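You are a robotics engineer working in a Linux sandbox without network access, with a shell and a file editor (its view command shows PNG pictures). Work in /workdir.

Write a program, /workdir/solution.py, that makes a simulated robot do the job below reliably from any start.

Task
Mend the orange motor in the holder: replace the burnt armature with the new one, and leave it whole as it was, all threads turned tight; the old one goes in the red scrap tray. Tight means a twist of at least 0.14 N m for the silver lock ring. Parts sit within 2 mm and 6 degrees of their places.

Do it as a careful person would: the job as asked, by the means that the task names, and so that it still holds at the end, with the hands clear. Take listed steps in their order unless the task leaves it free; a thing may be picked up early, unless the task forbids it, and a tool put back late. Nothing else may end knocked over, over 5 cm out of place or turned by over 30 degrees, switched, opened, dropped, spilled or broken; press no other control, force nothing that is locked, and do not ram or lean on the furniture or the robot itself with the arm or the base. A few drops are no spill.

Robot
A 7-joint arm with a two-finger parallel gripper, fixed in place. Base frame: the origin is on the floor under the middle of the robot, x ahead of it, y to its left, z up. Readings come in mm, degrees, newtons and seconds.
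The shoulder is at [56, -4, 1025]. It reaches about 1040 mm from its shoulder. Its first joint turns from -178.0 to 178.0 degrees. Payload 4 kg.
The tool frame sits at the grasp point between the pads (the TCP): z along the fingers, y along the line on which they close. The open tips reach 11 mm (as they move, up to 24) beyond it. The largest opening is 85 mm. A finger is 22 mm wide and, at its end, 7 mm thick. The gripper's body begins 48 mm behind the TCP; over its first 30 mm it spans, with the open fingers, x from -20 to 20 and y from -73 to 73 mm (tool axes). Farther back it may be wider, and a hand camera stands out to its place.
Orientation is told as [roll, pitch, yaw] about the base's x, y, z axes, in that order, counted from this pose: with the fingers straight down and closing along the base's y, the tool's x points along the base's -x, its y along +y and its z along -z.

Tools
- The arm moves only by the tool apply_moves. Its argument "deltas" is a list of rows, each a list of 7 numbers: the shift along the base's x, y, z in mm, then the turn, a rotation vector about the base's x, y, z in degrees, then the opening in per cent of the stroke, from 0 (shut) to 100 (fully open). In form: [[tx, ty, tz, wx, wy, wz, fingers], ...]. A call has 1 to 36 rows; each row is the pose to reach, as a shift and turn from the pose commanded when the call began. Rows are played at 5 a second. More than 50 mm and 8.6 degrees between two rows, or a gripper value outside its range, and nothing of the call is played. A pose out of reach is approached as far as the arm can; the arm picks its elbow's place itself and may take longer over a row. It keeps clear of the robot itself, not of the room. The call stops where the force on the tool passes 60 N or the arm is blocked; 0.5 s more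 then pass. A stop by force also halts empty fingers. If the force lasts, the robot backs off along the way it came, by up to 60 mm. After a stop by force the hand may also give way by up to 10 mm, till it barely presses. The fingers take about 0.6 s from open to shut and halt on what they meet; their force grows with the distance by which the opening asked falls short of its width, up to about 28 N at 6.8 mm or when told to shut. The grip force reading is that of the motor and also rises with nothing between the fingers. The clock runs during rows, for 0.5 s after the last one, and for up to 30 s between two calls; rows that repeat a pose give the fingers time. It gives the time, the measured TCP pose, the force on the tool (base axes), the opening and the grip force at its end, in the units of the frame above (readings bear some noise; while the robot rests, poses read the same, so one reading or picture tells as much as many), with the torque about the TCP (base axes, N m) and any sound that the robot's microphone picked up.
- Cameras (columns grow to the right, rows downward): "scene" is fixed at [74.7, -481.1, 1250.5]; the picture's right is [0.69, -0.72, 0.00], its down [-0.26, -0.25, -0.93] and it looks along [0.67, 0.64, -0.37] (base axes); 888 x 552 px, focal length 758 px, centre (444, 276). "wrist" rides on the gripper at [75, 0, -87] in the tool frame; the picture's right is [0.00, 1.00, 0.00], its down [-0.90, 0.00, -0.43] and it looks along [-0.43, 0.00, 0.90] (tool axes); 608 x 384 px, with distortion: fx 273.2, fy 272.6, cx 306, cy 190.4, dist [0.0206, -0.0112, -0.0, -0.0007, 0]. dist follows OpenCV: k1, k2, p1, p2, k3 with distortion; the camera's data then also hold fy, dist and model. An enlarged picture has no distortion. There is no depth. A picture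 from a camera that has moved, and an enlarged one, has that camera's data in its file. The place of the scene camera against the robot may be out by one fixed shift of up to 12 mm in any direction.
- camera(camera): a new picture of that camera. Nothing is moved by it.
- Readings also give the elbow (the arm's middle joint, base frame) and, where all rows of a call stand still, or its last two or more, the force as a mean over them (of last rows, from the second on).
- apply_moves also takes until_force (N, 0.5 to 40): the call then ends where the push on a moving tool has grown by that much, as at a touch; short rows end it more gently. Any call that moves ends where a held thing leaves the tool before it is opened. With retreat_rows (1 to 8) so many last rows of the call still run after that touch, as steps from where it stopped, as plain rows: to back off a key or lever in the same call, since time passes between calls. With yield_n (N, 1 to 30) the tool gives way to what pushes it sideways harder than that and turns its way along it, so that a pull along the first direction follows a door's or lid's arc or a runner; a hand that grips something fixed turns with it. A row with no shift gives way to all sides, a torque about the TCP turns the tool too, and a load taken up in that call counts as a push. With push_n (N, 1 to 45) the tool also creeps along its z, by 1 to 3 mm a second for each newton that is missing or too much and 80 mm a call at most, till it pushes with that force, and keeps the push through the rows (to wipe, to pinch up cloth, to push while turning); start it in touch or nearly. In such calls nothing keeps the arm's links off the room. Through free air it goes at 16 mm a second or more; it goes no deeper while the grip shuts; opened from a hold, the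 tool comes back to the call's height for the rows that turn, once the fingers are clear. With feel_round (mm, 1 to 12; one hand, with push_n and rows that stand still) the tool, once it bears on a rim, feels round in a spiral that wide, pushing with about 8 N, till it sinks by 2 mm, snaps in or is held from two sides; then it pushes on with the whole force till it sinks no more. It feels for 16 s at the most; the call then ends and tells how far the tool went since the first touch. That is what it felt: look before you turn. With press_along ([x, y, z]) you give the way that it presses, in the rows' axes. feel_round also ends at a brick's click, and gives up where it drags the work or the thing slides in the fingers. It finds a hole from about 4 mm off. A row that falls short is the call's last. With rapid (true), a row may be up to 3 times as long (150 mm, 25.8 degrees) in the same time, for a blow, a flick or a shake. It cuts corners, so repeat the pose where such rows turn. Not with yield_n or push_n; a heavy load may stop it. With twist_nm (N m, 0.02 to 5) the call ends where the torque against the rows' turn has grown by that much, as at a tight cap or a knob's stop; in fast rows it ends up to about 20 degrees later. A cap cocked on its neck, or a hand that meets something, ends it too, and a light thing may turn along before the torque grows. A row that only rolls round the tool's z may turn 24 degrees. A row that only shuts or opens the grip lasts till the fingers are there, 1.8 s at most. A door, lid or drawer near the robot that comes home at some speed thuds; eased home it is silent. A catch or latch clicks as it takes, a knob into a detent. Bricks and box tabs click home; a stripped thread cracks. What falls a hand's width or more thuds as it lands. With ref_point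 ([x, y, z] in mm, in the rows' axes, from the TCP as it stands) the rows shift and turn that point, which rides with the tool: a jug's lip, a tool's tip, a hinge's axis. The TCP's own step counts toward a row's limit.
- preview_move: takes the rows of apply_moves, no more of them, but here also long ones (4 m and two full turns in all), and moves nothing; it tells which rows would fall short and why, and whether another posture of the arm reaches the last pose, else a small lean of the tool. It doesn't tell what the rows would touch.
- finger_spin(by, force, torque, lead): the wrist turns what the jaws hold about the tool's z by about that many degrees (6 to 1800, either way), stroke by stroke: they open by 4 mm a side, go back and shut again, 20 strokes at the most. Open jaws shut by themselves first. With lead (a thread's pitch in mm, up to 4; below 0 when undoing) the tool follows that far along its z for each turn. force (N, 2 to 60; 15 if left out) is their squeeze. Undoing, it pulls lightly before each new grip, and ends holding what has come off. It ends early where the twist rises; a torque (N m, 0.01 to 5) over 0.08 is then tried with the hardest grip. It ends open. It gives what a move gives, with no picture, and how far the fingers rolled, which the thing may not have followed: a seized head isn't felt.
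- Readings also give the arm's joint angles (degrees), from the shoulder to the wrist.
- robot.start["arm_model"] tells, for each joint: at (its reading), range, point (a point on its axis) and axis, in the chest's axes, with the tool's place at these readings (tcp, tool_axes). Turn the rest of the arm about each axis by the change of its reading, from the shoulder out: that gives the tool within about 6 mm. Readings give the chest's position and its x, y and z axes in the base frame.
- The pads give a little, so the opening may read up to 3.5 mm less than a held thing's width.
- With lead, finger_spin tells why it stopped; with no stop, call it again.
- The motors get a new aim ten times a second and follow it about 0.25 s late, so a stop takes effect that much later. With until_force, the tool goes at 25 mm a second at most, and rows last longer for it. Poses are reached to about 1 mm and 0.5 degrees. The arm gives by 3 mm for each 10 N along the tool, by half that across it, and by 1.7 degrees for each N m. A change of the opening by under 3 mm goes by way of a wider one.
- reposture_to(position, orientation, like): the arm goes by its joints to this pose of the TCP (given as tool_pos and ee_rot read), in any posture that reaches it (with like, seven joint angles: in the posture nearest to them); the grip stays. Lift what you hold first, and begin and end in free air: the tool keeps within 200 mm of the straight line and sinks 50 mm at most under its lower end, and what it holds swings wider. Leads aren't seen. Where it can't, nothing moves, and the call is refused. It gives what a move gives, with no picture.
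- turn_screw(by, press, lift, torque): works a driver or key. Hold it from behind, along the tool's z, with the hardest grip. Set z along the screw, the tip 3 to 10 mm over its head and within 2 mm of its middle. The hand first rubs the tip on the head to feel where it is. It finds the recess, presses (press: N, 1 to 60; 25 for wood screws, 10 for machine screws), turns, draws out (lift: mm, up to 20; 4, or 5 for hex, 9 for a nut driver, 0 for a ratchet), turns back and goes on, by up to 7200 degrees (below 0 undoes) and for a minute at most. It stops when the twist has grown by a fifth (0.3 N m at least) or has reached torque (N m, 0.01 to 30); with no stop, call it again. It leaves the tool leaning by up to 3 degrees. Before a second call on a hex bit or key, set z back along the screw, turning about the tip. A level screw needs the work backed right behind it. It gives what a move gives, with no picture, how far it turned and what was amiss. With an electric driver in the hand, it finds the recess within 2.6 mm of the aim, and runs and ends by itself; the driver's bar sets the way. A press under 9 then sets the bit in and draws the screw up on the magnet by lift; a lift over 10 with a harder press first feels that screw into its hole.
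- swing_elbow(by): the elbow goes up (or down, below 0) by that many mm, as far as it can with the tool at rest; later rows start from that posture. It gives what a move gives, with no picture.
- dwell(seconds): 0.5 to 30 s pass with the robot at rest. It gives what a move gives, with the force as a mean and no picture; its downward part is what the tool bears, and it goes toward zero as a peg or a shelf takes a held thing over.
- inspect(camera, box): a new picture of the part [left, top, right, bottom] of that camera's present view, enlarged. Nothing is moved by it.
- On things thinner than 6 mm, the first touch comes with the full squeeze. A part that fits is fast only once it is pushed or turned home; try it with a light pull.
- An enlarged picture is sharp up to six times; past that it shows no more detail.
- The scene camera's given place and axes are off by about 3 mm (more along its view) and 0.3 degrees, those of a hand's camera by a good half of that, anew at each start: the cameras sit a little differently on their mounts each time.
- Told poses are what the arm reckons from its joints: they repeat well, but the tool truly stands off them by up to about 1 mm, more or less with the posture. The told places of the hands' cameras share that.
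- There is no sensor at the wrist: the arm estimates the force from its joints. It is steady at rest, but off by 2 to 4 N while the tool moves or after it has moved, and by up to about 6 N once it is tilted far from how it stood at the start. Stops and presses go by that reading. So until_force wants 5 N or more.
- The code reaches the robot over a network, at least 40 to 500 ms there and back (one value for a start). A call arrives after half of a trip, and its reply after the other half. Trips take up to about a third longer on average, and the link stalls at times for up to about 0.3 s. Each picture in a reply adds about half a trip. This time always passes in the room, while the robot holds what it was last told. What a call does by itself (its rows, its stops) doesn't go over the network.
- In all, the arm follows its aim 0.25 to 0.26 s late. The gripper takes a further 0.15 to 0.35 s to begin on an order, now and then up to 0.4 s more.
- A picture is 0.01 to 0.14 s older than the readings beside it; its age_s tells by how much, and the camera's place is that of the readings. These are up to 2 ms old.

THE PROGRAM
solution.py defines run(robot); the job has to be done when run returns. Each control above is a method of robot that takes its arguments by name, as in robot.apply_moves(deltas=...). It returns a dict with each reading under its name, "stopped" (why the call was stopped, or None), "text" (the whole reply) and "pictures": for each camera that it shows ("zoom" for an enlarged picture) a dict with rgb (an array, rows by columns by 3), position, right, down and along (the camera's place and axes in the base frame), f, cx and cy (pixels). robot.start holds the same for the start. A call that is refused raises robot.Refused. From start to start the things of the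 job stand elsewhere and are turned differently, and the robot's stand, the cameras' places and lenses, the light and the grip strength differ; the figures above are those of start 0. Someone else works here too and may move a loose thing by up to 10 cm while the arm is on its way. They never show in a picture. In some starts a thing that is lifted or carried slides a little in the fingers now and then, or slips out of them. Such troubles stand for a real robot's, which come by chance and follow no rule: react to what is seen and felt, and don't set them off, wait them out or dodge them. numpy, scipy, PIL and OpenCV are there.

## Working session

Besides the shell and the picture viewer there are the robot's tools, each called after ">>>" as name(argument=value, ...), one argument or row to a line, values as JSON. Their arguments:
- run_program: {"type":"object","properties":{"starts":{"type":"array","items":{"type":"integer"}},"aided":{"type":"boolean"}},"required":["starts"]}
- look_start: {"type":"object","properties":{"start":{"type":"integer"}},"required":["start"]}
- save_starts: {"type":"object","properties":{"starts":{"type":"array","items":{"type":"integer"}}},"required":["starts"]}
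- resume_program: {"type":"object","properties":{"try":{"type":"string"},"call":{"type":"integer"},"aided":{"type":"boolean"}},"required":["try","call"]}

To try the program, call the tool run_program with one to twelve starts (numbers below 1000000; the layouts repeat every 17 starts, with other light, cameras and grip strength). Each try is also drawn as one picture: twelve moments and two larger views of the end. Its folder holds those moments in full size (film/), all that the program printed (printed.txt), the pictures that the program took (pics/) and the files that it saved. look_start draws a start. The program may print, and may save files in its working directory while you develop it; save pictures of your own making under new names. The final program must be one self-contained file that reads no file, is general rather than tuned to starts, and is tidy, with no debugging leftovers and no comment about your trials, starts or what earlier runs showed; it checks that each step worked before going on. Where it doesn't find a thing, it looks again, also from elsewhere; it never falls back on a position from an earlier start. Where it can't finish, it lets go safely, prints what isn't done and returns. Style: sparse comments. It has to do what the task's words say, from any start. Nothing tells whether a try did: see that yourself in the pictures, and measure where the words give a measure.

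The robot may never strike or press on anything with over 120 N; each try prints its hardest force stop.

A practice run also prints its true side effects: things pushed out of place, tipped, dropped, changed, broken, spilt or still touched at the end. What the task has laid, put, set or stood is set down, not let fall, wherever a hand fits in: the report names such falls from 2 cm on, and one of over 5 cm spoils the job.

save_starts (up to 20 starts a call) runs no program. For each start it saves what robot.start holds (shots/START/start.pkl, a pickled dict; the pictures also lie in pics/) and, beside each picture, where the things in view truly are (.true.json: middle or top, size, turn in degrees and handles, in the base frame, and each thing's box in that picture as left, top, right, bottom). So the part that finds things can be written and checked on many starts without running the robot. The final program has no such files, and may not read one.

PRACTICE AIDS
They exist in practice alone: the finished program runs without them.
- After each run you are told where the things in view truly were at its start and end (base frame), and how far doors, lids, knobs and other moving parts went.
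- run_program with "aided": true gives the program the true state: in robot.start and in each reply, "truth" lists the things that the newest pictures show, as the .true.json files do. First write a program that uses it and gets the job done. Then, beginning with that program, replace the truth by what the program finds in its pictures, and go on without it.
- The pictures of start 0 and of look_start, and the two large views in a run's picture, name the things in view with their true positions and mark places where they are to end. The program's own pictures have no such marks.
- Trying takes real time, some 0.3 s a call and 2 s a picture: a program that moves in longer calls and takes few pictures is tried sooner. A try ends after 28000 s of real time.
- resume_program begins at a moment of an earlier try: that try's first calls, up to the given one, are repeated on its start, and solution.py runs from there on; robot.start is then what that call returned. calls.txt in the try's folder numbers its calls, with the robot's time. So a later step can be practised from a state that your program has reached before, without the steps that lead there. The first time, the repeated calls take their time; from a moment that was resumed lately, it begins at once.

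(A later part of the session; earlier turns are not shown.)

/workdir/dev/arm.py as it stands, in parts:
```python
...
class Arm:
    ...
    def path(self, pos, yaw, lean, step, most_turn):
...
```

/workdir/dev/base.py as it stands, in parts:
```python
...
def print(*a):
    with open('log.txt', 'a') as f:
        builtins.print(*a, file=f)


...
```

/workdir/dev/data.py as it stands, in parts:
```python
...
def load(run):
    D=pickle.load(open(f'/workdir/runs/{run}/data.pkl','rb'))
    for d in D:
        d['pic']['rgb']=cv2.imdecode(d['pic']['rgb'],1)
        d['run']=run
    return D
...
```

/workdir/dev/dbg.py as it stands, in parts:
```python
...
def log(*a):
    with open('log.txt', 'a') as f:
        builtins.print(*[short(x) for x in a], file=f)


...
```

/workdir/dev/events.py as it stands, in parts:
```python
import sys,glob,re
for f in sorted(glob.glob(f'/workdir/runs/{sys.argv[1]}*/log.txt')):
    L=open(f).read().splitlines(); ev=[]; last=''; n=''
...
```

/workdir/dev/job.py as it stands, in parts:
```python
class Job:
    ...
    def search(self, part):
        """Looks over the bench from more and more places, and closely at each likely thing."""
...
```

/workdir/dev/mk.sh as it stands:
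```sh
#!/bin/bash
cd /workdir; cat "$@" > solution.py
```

```bash
cd /workdir; python3 dev/events.py 042 500 | sed -e 's/-170 -170 -170 -170 -170 -170 -170 170 170 170 170 170 170/std/' -e 's/[0-9]* detour;* *//g' -e 's/6[0-9] held lock ring [^;]*;*//g'; grep -c "would fall short" runs/042_start*/log.txt | paste -s | sed 's#runs/042_start##g; s#/log.txt##g'
```

```text
042_start152 DONE std 136T 60 12T
    70 park lock ring high 1.71; 238 fit_in lock ring high 13.33; 239 held lock ring [1.14, -0.01, 0.04] p-8.51 m0.94
042_start154 DONE std 136T 1T
     240 fit_in lock ring high -2.17
042_start155 DONE std 135T 1T
     
042_start156 DONE std 135T 26T 1T
    
042_start157 DONE std 136T 1T
    
042_start158 DONE std 146T 60 60 60 2T
      203 fit_in spacer high -1.9
042_start159 DONE std 135T 2T
     180 search brush plate; 271 fit_in lock ring high 10.33
042_start160 DONE std 135T 1T
     71 park lock ring high 1.69
042_start161 DONE std 136T 21T 1T
042_start163 DONE std 135T 60 60 2T
     239 fit_in lock ring high 9.98
042_start166 DONE std 135T 2T
     71 park lock ring high 2.06
042_start168 DONE std 135T 1T
    
152:0	154:0	155:0	156:0	157:0	158:0	159:0	160:0	161:0	163:0	166:0	168:0
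```

```bash
cd /workdir; python3 - <<'E'
import sys,glob,re; sys.path.insert(0,'/workdir/dev')
import pickle, numpy as np
w=lambda a,p=360:(a+p/2)%p-p/2
for run in sorted(glob.glob('/workdir/runs/04[02]_start*')):
    D=pickle.load(open(run+'/data.pkl','rb')); t=D[-1]['truth']; m=np.array(t['new armature']['centre'][:2])
    y0=[d for d in D if 'end bell' in d['truth']][0]['truth']['end bell']['yaw']
    before=[d for d in D if d['where']=='see_in_motor<install' and d['part']=='lock ring'][-1]['truth']['lock ring']
    rolls=[(float(re.search(r'rolled: (\S+)',l)[1]),'torque' in l) for l in open(run+'/log.txt') if 'finger_spin' in l and 'tighten' in l]
    k=[i for i,r in enumerate(rolls) if r[1]][0]
    first=sum(r[0] for r in rolls[:k+1]); extra=sum(r[0] for r in rolls[k+1:])
    beyond=w(before['yaw']-t['lock ring']['yaw']-first)
    f=lambda n:(np.round(np.array(t[n]['centre'][:2])-m).astype(int).tolist(),t[n]['centre'][2],t[n].get('tilt'))
    print(run[-12:],'plate',*f('brush plate'),'turn',w(t['brush plate']['yaw']-y0),'spacer',*f('spacer'),'| ring z',before['centre'][2],t['lock ring']['centre'][2],'to 1st stop',int(first),'rolled after',int(extra),'ring beyond',int(beyond))
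E
```

```text
040_start142 plate [0, 0] 843.0 0 turn 0.0 spacer [0, 0] 852.0 0 | ring z 843.0 840.0 to 1st stop 1155 rolled after 1 ring beyond 23
040_start143 plate [0, 0] 843.0 0 turn 0.0 spacer [0, 0] 852.0 0 | ring z 843.0 840.0 to 1st stop 1155 rolled after 2 ring beyond 20
040_start144 plate [0, 0] 843.0 0 turn 0.0 spacer [0, 0] 852.0 0 | ring z 843.0 840.0 to 1st stop 1156 rolled after 1 ring beyond 26
040_start145 plate [0, 0] 843.0 0 turn 0.0 spacer [0, 0] 852.0 0 | ring z 843.0 840.0 to 1st stop 1096 rolled after 9 ring beyond -14
040_start146 plate [0, 0] 843.0 0 turn 0.0 spacer [0, 0] 852.0 0 | ring z 843.0 840.0 to 1st stop 1155 rolled after 2 ring beyond 24
040_start147 plate [0, 0] 843.0 0 turn 0.0 spacer [0, 0] 852.0 0 | ring z 843.0 840.0 to 1st stop 1155 rolled after 1 ring beyond 23
040_start148 plate [0, 0] 843.0 0 turn 0.0 spacer [0, 0] 852.0 0 | ring z 843.0 840.0 to 1st stop 1116 rolled after 11 ring beyond -39
040_start149 plate [0, 0] 843.0 0 turn -1.0 spacer [0, 0] 852.0 0 | ring z 843.0 840.0 to 1st stop 1155 rolled after 1 ring beyond 23
040_start150 plate [0, 1] 843.0 0 turn 0.0 spacer [0, 0] 852.0 0 | ring z 843.0 840.0 to 1st stop 1155 rolled after 1 ring beyond 24
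040_start151 plate [0, 0] 843.0 0 turn 0.0 spacer [0, 0] 852.0 0 | ring z 843.0 840.0 to 1st stop 1155 rolled after 2 ring beyond 26
040_start152 plate [0, 0] 843.0 0 turn 0.0 spacer [0, 0] 852.0 0 | ring z 843.0 840.0 to 1st stop 1164 rolled after 1 ring beyond 16
040_start153 plate [0, 0] 843.0 0 turn 0.0 spacer [0, 0] 852.0 0 | ring z 843.0 840.0 to 1st stop 1165 rolled after 121 ring beyond 14
042_start152 plate [0, 0] 843.0 0 turn 1.0 spacer [0, 0] 852.0 0 | ring z 843.0 840.0 to 1st stop 1156 rolled after 72 ring beyond 26
042_start154 plate [0, 0] 843.0 0 turn 1.0 spacer [0, 0] 852.0 0 | ring z 843.0 840.0 to 1st stop 1156 rolled after 1 ring beyond 26
042_start155 plate [0, 1] 843.0 0 turn 0.0 spacer [0, 0] 852.0 0 | ring z 843.0 840.0 to 1st stop 1155 rolled after 1 ring beyond 28
042_start156 plate [0, 0] 843.0 0 turn 1.0 spacer [0, 0] 852.0 0 | ring z 843.0 840.0 to 1st stop 1155 rolled after 27 ring beyond 29
042_start157 plate [0, 0] 843.0 0 turn 0.0 spacer [0, 0] 852.0 0 | ring z 843.0 840.0 to 1st stop 1156 rolled after 1 ring beyond 24
042_start158 plate [0, 0] 843.0 0 turn 0.0 spacer [0, 0] 852.0 0 | ring z 843.0 840.0 to 1st stop 1166 rolled after 182 ring beyond 15
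042_start159 plate [0, 0] 843.0 0 turn 0.0 spacer [0, 0] 852.0 0 | ring z 843.0 840.0 to 1st stop 1155 rolled after 2 ring beyond 25
042_start160 plate [0, 0] 843.0 0 turn 0.0 spacer [0, 0] 852.0 0 | ring z 843.0 840.0 to 1st stop 1155 rolled after 1 ring beyond 23
042_start161 plate [0, 0] 843.0 0 turn 1.0 spacer [0, 0] 852.0 0 | ring z 843.0 840.0 to 1st stop 1156 rolled after 22 ring beyond 22
042_start163 plate [0, 0] 843.0 0 turn 0.0 spacer [0, 0] 852.0 0 | ring z 843.0 840.0 to 1st stop 1155 rolled after 122 ring beyond 27
042_start166 plate [0, 0] 843.0 0 turn 0.0 spacer [0, 1] 852.0 0 | ring z 843.0 840.0 to 1st stop 1155 rolled after 2 ring beyond 27
042_start168 plate [0, 0] 843.0 0 turn -1.0 spacer [0, 0] 852.0 0 | ring z 843.0 840.0 to 1st stop 1155 rolled after 1 ring beyond 29
```

```bash
cd /workdir && cat dev/mkfinal.sh && cp solution.py dev/solution_devbuild_042.py && bash dev/mkfinal.sh && wc -l solution.py && sed -n 1,520p solution.py
```

```text
#!/bin/bash
cd /workdir; dev/mk.sh dev/{head,arm,view,fit,parts,edges,fallen,bench,calib,job,run}.py; python3 -c "import solution"
1536 solution.py
"""Replaces the armature of the brushed motor in the holder."""
from contextlib import suppress
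from dataclasses import dataclass
from functools import cache, partial
from itertools import product

import cv2
import numpy as np
from scipy.ndimage import gaussian_filter1d
from scipy.optimize import least_squares, minimize
from scipy.spatial.transform import Rotation as Rot

UP = np.array([0.0, 0.0, 1.0])
DOWN = np.diag([-1.0, 1.0, -1.0])
SHOULDER = np.array([56.0, -4.0, 1025.0])
WRIST_TO_TCP, WRIST_NEAREST, WRIST_FARTHEST = 309.5, 360.0, 726.0
LEANS = (-50.0, 62.0)  # how far the hand can lean down by the bench
EYE = np.array([75.0, 0.0, -87.0])
EYE_AXES = np.array([[0.0, 1.0, 0.0], [-0.9026, 0.0, -0.4304], [-0.4304, 0.0, 0.9026]])
ABOVE_FINGERS = 225  # rows of the hand camera's picture that open fingers leave free
USUAL_BENCH = 760.0
WOOD = np.array([170.0, 140.0, 105.0])

# Heights above the bench, in mm.
CAN_RIM, BUSH_TOP, SHAFT_TOP, BLOCK_FOOT, TRAY_FLOOR, TRAY_RIM = 80.0, 102.5, 105.3, 6.0, 4.0, 24.0
THREAD, PITCH = 3.2, 1.0  # the lock ring's travel, in all and for one turn
TRAY_SIZE = (135.0, 100.0)
TRIES = 4
OUT_OF_REACH = 'out of reach'


class Trouble(Exception):
    pass


class Slipped(Exception):
    def __str__(self):
        return 'a part slipped out of the fingers'


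def wrap(a, period=360.0):
    return (a + period / 2) % period - period / 2


def at(xy, z):
    return np.array([xy[0], xy[1], z], float)


def heading(degrees):
    return np.array([np.cos(np.radians(degrees)), np.sin(np.radians(degrees))])


def bearing(v):
    return np.degrees(np.arctan2(v[1], v[0]))


def gap(a, b):
    return float(np.hypot(a[0] - b[0], a[1] - b[1]))


def outward_yaw(xy):
    """The yaw that puts the hand's camera on the side away from the robot."""
    return bearing(np.asarray(xy[:2]) - SHOULDER[:2]) + 180


def posture(yaw, lean=0.0):
    """Tool axes for a yaw; a positive lean swings the fingers toward the camera's side."""
    return Rot.from_euler('z', yaw, degrees=True).as_matrix() @ DOWN @ Rot.from_euler('y', lean, degrees=True).as_matrix()


def tip_reach(opening):
    """How far the finger tips stand beyond the TCP."""
    return np.sqrt(57.14 ** 2 - (opening / 2 - 4.93) ** 2) - 33.0


def in_reach(pos, yaw, lean):
    span = np.linalg.norm(pos - WRIST_TO_TCP * posture(yaw, lean)[:, 2] - SHOULDER, axis=-1)
    return (span > WRIST_NEAREST) & (span < WRIST_FARTHEST)


def hand_outline(opening):
    """Points on the outside of the hand, its camera and the wrist, in the tool frame."""
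    t, h = tip_reach(opening), opening / 2
    side = [(11, h, t), (11, h + 8, t), (11, h + 14, t - 6), (11, h + 15, t - 36), (15, h + 30, t - 45),
            (18, h + 33, t - 58), (20, 25, -48), (20, 72, -72), (38, 25, -75), (60, 20, -110)]
    side += [(x, y, z) for x, y in ((47, 15), (33, 33), (15, 47)) for z in range(-130, -360, -25)]
    points = [(sx * x, sy * y, z) for x, y, z in side for sx in (-1, 0, 1) for sy in (-1, 1)]
    return np.array(points + [(x, y, z) for x, z in ((55, -90), (75, -83), (96, -76), (106, -98)) for y in (-23, 0, 23)], float)


class Arm:
    """Absolute moves on top of the robot's relative rows."""

    def __init__(self, robot):
        self.robot = robot
        self.read(robot.start)
        self.grip = min(100.0, self.width / 0.85)
        self.forget_aim()

    def read(self, reply):
        self.r = reply
        self.pos = np.array(reply['tool_pos'], float)
        self.R = Rot.from_euler('xyz', reply['ee_rot'], degrees=True).as_matrix() @ DOWN
        self.width = reply['width']
        self.joints = np.array(reply['joint angles'], float)
        return reply['stopped'] or (OUT_OF_REACH if OUT_OF_REACH in reply['text'] else '')

    def forget_aim(self):
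        self.aim, self.aim_R, self.samples = self.pos.copy(), self.R.copy(), 1

    @property
    def yaw(self):
        return np.degrees(np.arctan2(-self.aim_R[0, 1], self.aim_R[1, 1]))

    @property
    def lean(self):
        return np.degrees(np.arctan2(self.aim_R[2, 0], -self.aim_R[2, 2]))

    def rows(self, poses):
        rows, last = [], np.zeros(3)
        for pos, R in poses:
            turn = Rot.from_matrix(R @ self.aim_R.T).as_rotvec(degrees=True)
            last = turn * (1 - 360 / np.linalg.norm(turn)) if np.linalg.norm(turn - last) > 180 else turn
            rows.append([*map(float, pos - self.aim), *map(float, last), float(self.grip)])
        return rows

    def play(self, poses, settled=False, **options):
        """Plays (position, axes) rows and keeps track of the commanded pose; gives why it stopped."""
        stopped = self.read(self.robot.apply_moves(deltas=self.rows(poses), **options))
        way = poses[-1][0] - self.aim
        if "row's line" in stopped and np.linalg.norm(way) > 1 and np.allclose(poses[-1][1], self.aim_R, atol=0.02):
            self.aim = self.aim + way * (way @ (self.pos - self.aim)) / (way @ way)
        elif stopped:
            self.forget_aim()
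        else:
            self.aim, self.aim_R = poses[-1][0].copy(), poses[-1][1].copy()
            if settled:
                # The joints stick a little, so the commanded pose is averaged from many readings.
                self.samples = 1 if np.linalg.norm(self.pos - self.aim) > 2.5 else min(self.samples + 1, 8)
                self.aim += (self.pos - self.aim) / self.samples
                self.aim_R = Rot.from_rotvec(Rot.from_matrix(self.R @ self.aim_R.T).as_rotvec() / self.samples).as_matrix() @ self.aim_R
        return stopped

    def turn_to(self, yaw, pos):
        """The turn about the vertical to this yaw that leaves the last joint nearest its middle."""
        swing = wrap(outward_yaw(pos) - outward_yaw(self.pos))
        d = wrap(yaw - self.yaw)
        return min((d - 360, d, d + 360), key=lambda t: abs(self.joints[6] + t - swing))

    def path(self, pos, yaw, lean, step, most_turn):
        lean = self.lean if lean is None else lean
        turn = 0.0 if yaw is None else self.turn_to(yaw, pos)
        rest = Rot.from_matrix(posture(self.yaw, lean).T @ self.aim_R).as_rotvec()
        angle = abs(turn) + np.degrees(np.linalg.norm(rest))
        n = int(max(1, np.ceil(np.linalg.norm(pos - self.aim) / step), np.ceil(angle / most_turn)))
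        return [(self.aim + (pos - self.aim) * s, posture(self.yaw + turn * s, lean) @ Rot.from_rotvec(rest * (1 - s)).as_matrix())
                for s in np.arange(1, n + 1) / n], angle

    def can_reach(self, over, pos, yaw, lean):
        poses, _ = self.path(over, yaw, lean, 80.0, 20.0)
        return 'every row is in reach' in self.robot.preview_move(deltas=self.rows(poses + [(pos, poses[-1][1])]))['text']

    def go(self, pos, yaw=None, lean=None, opening=None, step=30.0, hold=2, **options):
        if opening is not None:
            self.grip = float(np.clip(opening / 0.85, 0, 100))
        poses, angle = self.path(pos, yaw, lean, step, 7.5)
        n, batch = len(poses), 22 if angle > 165 else 36 - hold
        for k in range(0, n, batch):
            last = k + batch >= n
            stopped = self.play(poses[k:k + batch] + poses[-1:] * (hold * last), last and hold > 0, **options)
            if stopped:
                break
        return stopped

    def jaws(self, opening):
        self.grip = float(np.clip(opening / 0.85, 0, 100))
        return self.play([(self.aim, self.aim_R)] * 3)

    def raise_elbow(self):
        self.read(self.robot.swing_elbow(by=300))

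    def untwist(self):
        """Turns the camera outward and takes up the plain posture, elbow on top, in which no joint is near its end."""
        yaw = outward_yaw(self.pos)
        plain = np.array([wrap(yaw - 180), 10, 0, 100, 0, 50, 0])
        if np.abs(self.joints - plain)[::2].max() > 50:
            orientation = Rot.from_matrix(posture(yaw, 25.0) @ DOWN).as_euler('xyz', degrees=True)
            with suppress(self.robot.Refused):
                self.read(self.robot.reposture_to(position=self.pos.tolist(), orientation=orientation.tolist(), like=plain.tolist()))
            self.forget_aim()

    def spin(self, **options):
        stopped = self.read(self.robot.finger_spin(**options))
        self.forget_aim()
        return stopped


def remount(pic, mount):
    """The camera's place and axes, corrected by a shift along the tool's axes and a turn about its own."""
    axes = np.array([pic['right'], pic['down'], pic['along']], float)
    return pic['position'] + axes.T @ EYE_AXES @ mount[:3], Rot.from_rotvec(mount[3:], degrees=True).as_matrix() @ axes


class View:
    """A picture with its camera."""

    def __init__(self, pic, mount=np.zeros(6), gains=1.0):
        self.pic = pic
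        self.rgb = np.asarray(pic['rgb'], np.float32) * np.asarray(gains, np.float32)
        self.eye, self.axes = remount(pic, mount)
        self.K = np.array([[pic['f'], 0, pic['cx']], [0, pic.get('fy', pic['f']), pic['cy']], [0, 0, 1]], float)
        self.dist = np.array(pic.get('dist', np.zeros(5)), float)

    def depth(self, points):
        return (np.asarray(points, float) - self.eye) @ self.axes[2]

    def project(self, points):
        v = (np.asarray(points, float) - self.eye) @ self.axes.T
        z = np.maximum(v[..., 2], 1e-3)
        x, y = np.clip(v[..., 0] / z, -2, 2), np.clip(v[..., 1] / z, -2, 2)
        k1, k2, p1, p2, k3 = self.dist
        r2 = x * x + y * y
        radial = 1 + r2 * (k1 + r2 * (k2 + r2 * k3))
        xd = x * radial + 2 * p1 * x * y + p2 * (r2 + 2 * x * x)
        yd = y * radial + 2 * p2 * x * y + p1 * (r2 + 2 * y * y)
        return np.stack([self.K[0, 0] * xd + self.K[0, 2], self.K[1, 1] * yd + self.K[1, 2]], -1) - 0.5

    def on_level(self, pixels, z):
        """Where the rays through these pixels meet the level z."""
        px = np.asarray(pixels, float) + 0.5
        xy = cv2.undistortPoints(px.reshape(-1, 1, 2), self.K, self.dist).reshape(px.shape)
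        ray = np.concatenate([xy, np.ones(xy.shape[:-1] + (1,))], -1) @ self.axes
        return self.eye + ray * ((z - self.eye[2]) / ray[..., 2:])

    def sample(self, pixels, image=None):
        px = np.asarray(pixels, np.float32)
        image = self.rgb if image is None else image
        grid = px.reshape(-1, px.shape[-2] if px.ndim > 1 else 1, 2)
        out = cv2.remap(image, grid, None, cv2.INTER_LINEAR, borderMode=cv2.BORDER_CONSTANT, borderValue=0)
        return out.reshape(px.shape[:-1] + image.shape[2:])

    def inside(self, pixels, margin=0):
        h, w = self.rgb.shape[:2]
        return np.all((pixels >= margin) & (pixels <= np.array([w, h]) - 1 - margin), -1)


def hues(rgb):
    green = rgb[..., 1] + 5
    return np.log((rgb[..., 0] + 5) / green), np.log((rgb[..., 2] + 5) / green)


def coloured(rgb, name, light=WOOD[1]):
    """Which pixels have the named colour; light is the green value of the bench in this picture."""
    r, b = hues(rgb)
    level = rgb[..., 1] / light
    return {'blue': lambda: (b > 0.45) & (r < -0.2),
            'green': lambda: (r < -0.3) & (b < -0.05),
            'red': lambda: (r > 0.7) & (b > -0.3),
            'copper': lambda: (r > 0.5) & (b < -0.5),
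            'brass': lambda: (r > 0.0) & (r < 0.45) & (b < -0.55),
            'grey': lambda: (np.abs(r) < 0.12) & (b > -0.17) & (b < 0.25) & (level > 0.33),
            'pale': lambda: coloured(rgb, 'grey', light) & (level > 0.55),
            'dark': lambda: (rgb.max(-1) < 0.45 * light) & (np.abs(r) < 0.45),
            'wood': lambda: (np.abs(r - 0.19) < 0.11) & (np.abs(b + 0.28) < 0.16) & (level > 0.55)}[name]()


def spread(mask, cells):
    return cv2.dilate(mask.astype(np.uint8), cv2.getStructuringElement(cv2.MORPH_ELLIPSE, (2 * cells + 1,) * 2)) > 0


def shrink(mask, cells):
    return ~spread(~mask, cells)


def hull(mask):
    corners = cv2.convexHull(np.argwhere(mask)[:, ::-1].astype(np.int32))
    return cv2.fillConvexPoly(np.zeros(mask.shape, np.uint8), corners, 1) > 0


def blobs(mask, least=1):
    n, labels, stats, centres = cv2.connectedComponentsWithStats(mask.astype(np.uint8))
    return [(centres[k], stats[k], labels == k) for k in range(1, n) if stats[k, 4] >= least]


class Plan:
    """A view redrawn from straight above, true to scale at the level z."""

    def __init__(self, view, centre, z, half, cell):
        self.cell, self.z = cell, z
        n = int(half / cell)
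        self.origin = np.asarray(centre[:2], float) - n * cell
        k = np.arange(2 * n + 1) * cell
        self.xy = np.stack(np.meshgrid(k, k), -1) + self.origin
        self.pixels = view.project(np.dstack([self.xy, np.full(self.xy.shape[:2], z)]))
        self.seen = view.inside(self.pixels)
        self.rgb = view.sample(self.pixels)

    def place(self, cell):
        return self.origin + np.asarray(cell, float) * self.cell


def trace(view, points, outward, reach, contrast):
    """Moves each point outward or inward to where this mix of colours drops most steeply."""
    t = np.linspace(-reach, reach, 2 * int(np.ceil(reach / 0.1)) + 1)
    line = view.project(points[:, None] + outward[:, None] * t[:, None])
    c = gaussian_filter1d(view.sample(line), 1.5, axis=1, order=1, mode='nearest')
    g = -c @ contrast
    g[~view.inside(line, 2)] = 0
    k = np.clip((g * (1 - 0.4 * (t / reach) ** 2)).argmax(1), 1, len(t) - 2)
    i = np.arange(len(k))
    lo, mid, hi = g[i, k - 1], g[i, k], g[i, k + 1]
    sub = np.clip(0.5 * (hi - lo) / np.maximum(2 * mid - lo - hi, 1e-6), -1, 1)
    return points + outward * (t[k] + sub * (t[1] - t[0]))[:, None]


@dataclass(frozen=True)
class Part:
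    name: str
    colour: str
    height: float
    seat: float        # its foot above the bench when it sits in the motor
    width: float       # between the pads
    tips: float        # the finger tips above its foot
    waist: float       # where it is gripped when it has fallen over
    clear: float       # how well its outline matches when it is in plain view
    profile: tuple     # (radius, height) round its section
    faint: tuple = ()  # corners of the section that show no edge

    @property
    def radius(self):
        return max(r for r, _ in self.profile)

    def lowest(self, foot, axis, up=UP):
        """The height of the part's lowest point."""
        r, h = np.array([*self.profile, (0.0, self.height)]).T
        return foot @ up + np.min(h * (axis @ up) - r * np.linalg.norm(np.cross(axis, up)))


ROTOR = ((0, 73.3), (1.1, 73.3), (1.6, 72.8), (1.6, 56.4), (3.7, 56.4), (4.05, 47.4), (8.5, 44), (9.5, 40.2), (11.5, 40.2),
         (11.5, 20.4), (9, 20.4), (7, 15), (1.6, 14), (1.6, 0), (0, 0))
RING = Part('lock ring', 'grey', 10.4, 75.0, 44.1, 1.2, 5.2, 0.68,
            ((15.35, 10.4), (21.55, 10.3), (21.7, 0), (17.8, 0), (17.8, 8.4), (15.35, 8.8)))
BELL = Part('end bell', 'blue', 22.5, 80.0, 30.1, 3.5, 11.0, 0.8,
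            ((1.8, 22.5), (5.07, 22.5), (5.07, 20.5), (13.45, 20.5), (14.9, 18.9), (15, 2), (17.5, 1.9), (17.5, 0),
             (13, 0), (13, 16), (1.8, 16)), (2, 5))
SPACER = Part('spacer', 'pale', 8.0, 88.0, 12.1, 1.2, 4.2, 0.73,
              ((1.8, 6.85), (2.9, 8), (5.62, 8), (6, 7.6), (6, 0.4), (5.62, 0), (2.9, 0), (1.8, 1.15)))
PLATE = Part('brush plate', 'green', 10.3, 77.4, 22.7, 3.6, 1.6, 0.75, ((4.4, 2.65), (14.7, 2.65), (14.7, 0.6), (4.4, 0.6)))
BURNT = Part('burnt armature', 'dark', 73.3, 32.0, 7.7, 48.8, 53.0, 0.4, ROTOR, (0, 3, 6, 10, 11, 14))
NEW = Part('new armature', 'copper', 73.3, 32.0, 7.7, 48.8, 53.0, 0.47, ROTOR, (0, 3, 6, 10, 11, 14))
ROTORS = (BURNT, NEW)
CORE = 30.3  # the middle of an armature's iron core, above its foot
TOWER = 6.5  # the width of a brush tower


class Edges:
    """How strongly, and which way, the colours change at each pixel of a view."""

    def __init__(self, view, blur):
        self.view = view
        shade = cv2.GaussianBlur(np.log(view.rgb + 12), (0, 0), blur)
        dy, dx = (g * blur for g in np.gradient(shade, axis=(0, 1)))
        size = np.sqrt((dx * dx + dy * dy).mean(-1)) + 1e-6
        self.field = np.dstack([(dx * dx - dy * dy).mean(-1), 2 * (dx * dy).mean(-1)]) / (size * (size + 0.025))[..., None]

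    def pattern(self, points, along):
        pixels = self.view.project(points)
        t = self.view.project(points + 0.1 * along) - pixels
        t /= np.linalg.norm(t, axis=-1, keepdims=True) + 1e-9
        return pixels, np.stack([t[..., 1] ** 2 - t[..., 0] ** 2, -2 * t[..., 0] * t[..., 1]], -1)

    def match(self, points, along):
        """For points of an outline and the way it runs there: near 1 on such an edge, near 0 elsewhere."""
        pixels, weights = self.pattern(points, along)
        return (self.view.sample(pixels, self.field) * weights).sum(-1)

    def match_shifted(self, points, along, shifts):
        """The same, with the outline's picture shifted by each of these numbers of pixels."""
        pixels, weights = self.pattern(points, along)
        return np.einsum('snk,nk->sn', self.view.sample(pixels + shifts[:, None], self.field), weights)


@cache
def section(part):
    drawn = cv2.fillPoly(np.zeros((800, 250), np.uint8), [np.round(np.array(part.profile) * 10).astype(np.int32)], 1)
    return cv2.erode(drawn, np.ones((3, 3)))


def solid(part, points):
    """Which points, given in the part's own frame, lie inside it."""
    r, h = np.hypot(points[..., 0], points[..., 1]), points[..., 2]
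    return (section(part)[np.clip(h * 10, 0, 799).astype(int), np.clip(r * 10, 0, 249).astype(int)] > 0) & (h > 0)


def outline(part, foot, axes, eye):
    """Points on the edges that the part shows to this eye, and the way each edge runs."""
    eye = axes.T @ (eye - foot)
    points, along = [], []
    for k, (r, h) in enumerate(part.profile):
        if k not in part.faint:
            for a in np.linspace(0, 360, int(10 + 8 * np.sqrt(r)), endpoint=False):
                points.append(at(r * heading(a), h))
                along.append(at(heading(a + 90), 0))
        r0, h0 = part.profile[k - 1]
        if h0 - h > 5 and abs(r0 - r) < 0.5 and np.hypot(*eye[:2]) > r:
            count = 6 if abs(eye[2]) > np.hypot(*eye[:2]) else int(h0 - h) + 2
            for side in (-1, 1):
                a = bearing(eye) + side * np.degrees(np.arccos(r / np.hypot(*eye[:2])))
                points += [at(r * heading(a), z) for z in np.linspace(h + 1, h0 - 1, count)]
                along += [UP] * count
    points, along = np.array(points), np.array(along)
    sight = (eye - points) / np.linalg.norm(eye - points, axis=1, keepdims=True)
    seen = ~solid(part, points[:, None] + sight[:, None] * np.geomspace(0.4, 45, 60)[:, None]).any(1)
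    return foot + points[seen] @ axes.T, along[seen] @ axes.T


def grid(*ranges):
    """All points of a lattice about zero, from a (half width, step) for each axis."""
    axes = [np.arange(-int(half / step), int(half / step) + 1) * step for half, step in ranges]
    return np.stack(np.meshgrid(*axes), -1).reshape(-1, len(ranges))


def fit_outline(view, part, foot, axes, reach, leeway=np.eye(3)):
    """Shifts the part, by up to reach along the rows of leeway, to where its outline matches best."""
    scale = view.K[0, 0] / view.depth(foot + axes[:, 2] * part.height)
    step = max(0.3, 0.8 / scale, max(reach) / 40)
    for step, spans in ((step, reach), (step / 4, np.minimum(reach, step * 1.1))):
        points, along = outline(part, foot, axes, view.eye)
        shifts = grid(*[(span, step) for span in spans]) @ leeway
        edges = Edges(view, max(1.2, 0.7 * step * scale))
        match = np.concatenate([edges.match(points + s[:, None], along).mean(-1) for s in np.array_split(shifts, len(shifts) // 4000 + 1)])
        foot = foot + shifts[match.argmax()]
    return foot, match.max()


def fit_held(view, part, foot, axes, pivot, higher):
    """The pose of a part that may have slid down, or swung about, the grip at pivot, or may sit so much higher than thought.

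    The y of axes is the closing line."""
    points, along = outline(part, np.zeros(3), np.eye(3), axes.T @ (view.eye - foot))
    slide = min(part.height - part.tips + 3, 20.0)
    slack = np.array([1.0, 0.7, 8.0, 4.0])

    def pose(q):
        turned = axes @ Rot.from_euler('y', q[3], degrees=True).as_matrix()
        return pivot + axes @ q[:3] + turned @ (axes.T @ (foot - pivot)), turned

    def match(q, edges):
        place, turned = pose(q)
        return edges.match(place + points @ turned.T, along @ turned.T).mean()

    def cost(q, edges):
        return 0.02 * np.sum(np.log1p((q / slack) ** 2)) + 0.3 * max(q[2] - higher, 0) - match(q, edges)

    coarse, fine = Edges(view, max(1.2, 0.25 * view.K[0, 0] / view.depth(pivot))), Edges(view, 1.3)
    tries = np.insert(grid((1.0, 0.5), (slide, 0.5), (12.0, 3.0)), 1, 0, axis=1)
    q = min(tries[tries[:, 2] <= higher], key=lambda q: cost(q, coarse))
    for edges in (coarse, fine):
        first = q + np.vstack([np.zeros(4), np.diag([0.3, 0.3, 0.4, 1.0])])
        q = minimize(cost, q, (edges,), 'Nelder-Mead', options={'initial_simplex': first, 'xatol': 0.03, 'fatol': 1e-3}).x
    return *pose(q), match(q, fine)


def tower_heading(view, foot):
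    """The heading of the line through the brush plate's two towers, if they show."""
    u, v = np.linspace(6, 10.6, 5), np.linspace(-2.6, 2.6, 5)
    points = np.array([(a, b, PLATE.height) for a in (5.3, 11.35) for b in v] + [(a, b, PLATE.height) for b in (-3.6, 3.6) for a in u])
    along = np.repeat(np.eye(3)[[1, 0]], 10, axis=0)
    turns = Rot.from_euler('z', np.arange(360)[:, None], degrees=True).as_matrix().transpose(0, 2, 1)
    match = Edges(view, 2.0).match(foot + points @ turns, along @ turns).mean(-1).reshape(2, 180).mean(0)
    return float(match.argmax()) if match.max() > 0.4 else None


def attitudes(part, on_motor):
    """Axes for each way in which the part can come to rest."""
    tilts = {SPACER: range(0, 91, 15), PLATE: range(0, 51, 10)}.get(part, range(0, 181, 10))
    if part in ROTORS:
        tilts = range(0, 46, 4) if on_motor else range(54, 127, 12)
    step = 4 if part in ROTORS else tilts.step
    return [Rot.from_euler('yz', [tilt, towards], degrees=True).as_matrix() for tilt in tilts
            for towards in np.linspace(0, 360, 1 + int(360 / step * np.sin(np.radians(tilt))), endpoint=False)]


def fit_fallen(views, part, near, reach, on_motor):
    """The foot and axis of a part that may lie in any way, on or over the level of near, and how well two views match it."""
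    first, half, doubt = views[0], part.height / 2, 0.3 * part.clear
    scale = first.K[0, 0] / first.depth(near)
    coarse, fine = ([Edges(view, max(1.3, blur * scale)) for view in views] for blur in (0.7, 0.25))
    shifts = grid((reach, 1.1), (reach, 1.1)) * scale
    guesses = []
    for axes in attitudes(part, on_motor):
        above = near[2] - part.lowest(-half * axes[:, 2], axes[:, 2])
        points, along = outline(part, -half * axes[:, 2], axes, first.eye - at(near, above))
        for z in (above, above + 15):
            middle = first.on_level(first.project(near), z)
            merit = (coarse[0].match_shifted(middle + points, along, shifts) - doubt).sum(-1)
            middle = first.on_level(first.project(middle) + shifts[merit.argmax()], z)
            line = first.on_level(np.tile(first.project(middle), (16, 1)), z + np.linspace(-3, 12, 16)[:, None] - 5 * (z > above))
            shape, way = outline(part, -half * axes[:, 2], axes, views[1].eye - middle)
            second = (coarse[1].match(line[:, None] + shape, way) - doubt).sum(-1)
            guesses.append((merit.max() + second.max(), line[second.argmax()], axes))

    def refine(middle, axes):
        for edges in (coarse, fine):
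            shapes = [outline(part, -half * UP, np.eye(3), axes.T @ (view.eye - middle)) for view in views]

            def pose(q):
                return middle + q[:3], axes @ Rot.from_rotvec([*q[3:], 0], degrees=True).as_matrix()

            def match(q):
                centre, turned = pose(q)
                return np.concatenate([e.match(centre + points @ turned.T, along @ turned.T) for e, (points, along) in zip(edges, shapes)])

            simplex = np.vstack([np.zeros(5), np.diag([0.6, 0.6, 1.5, 4.0, 4.0])])
            options = {'initial_simplex': simplex, 'xatol': 0.05, 'fatol': 0.05}
            q = minimize(lambda q: -match(q).sum(), np.zeros(5), method='Nelder-Mead', options=options).x
            found, (middle, axes) = match(q), pose(q)
        foot = middle - half * axes[:, 2]
        sunk = max(0.0, near[2] - 2.5 - part.lowest(foot, axes[:, 2]))
        return (found - doubt).sum() - 10 * sunk, foot, axes[:, 2], found.mean()
```

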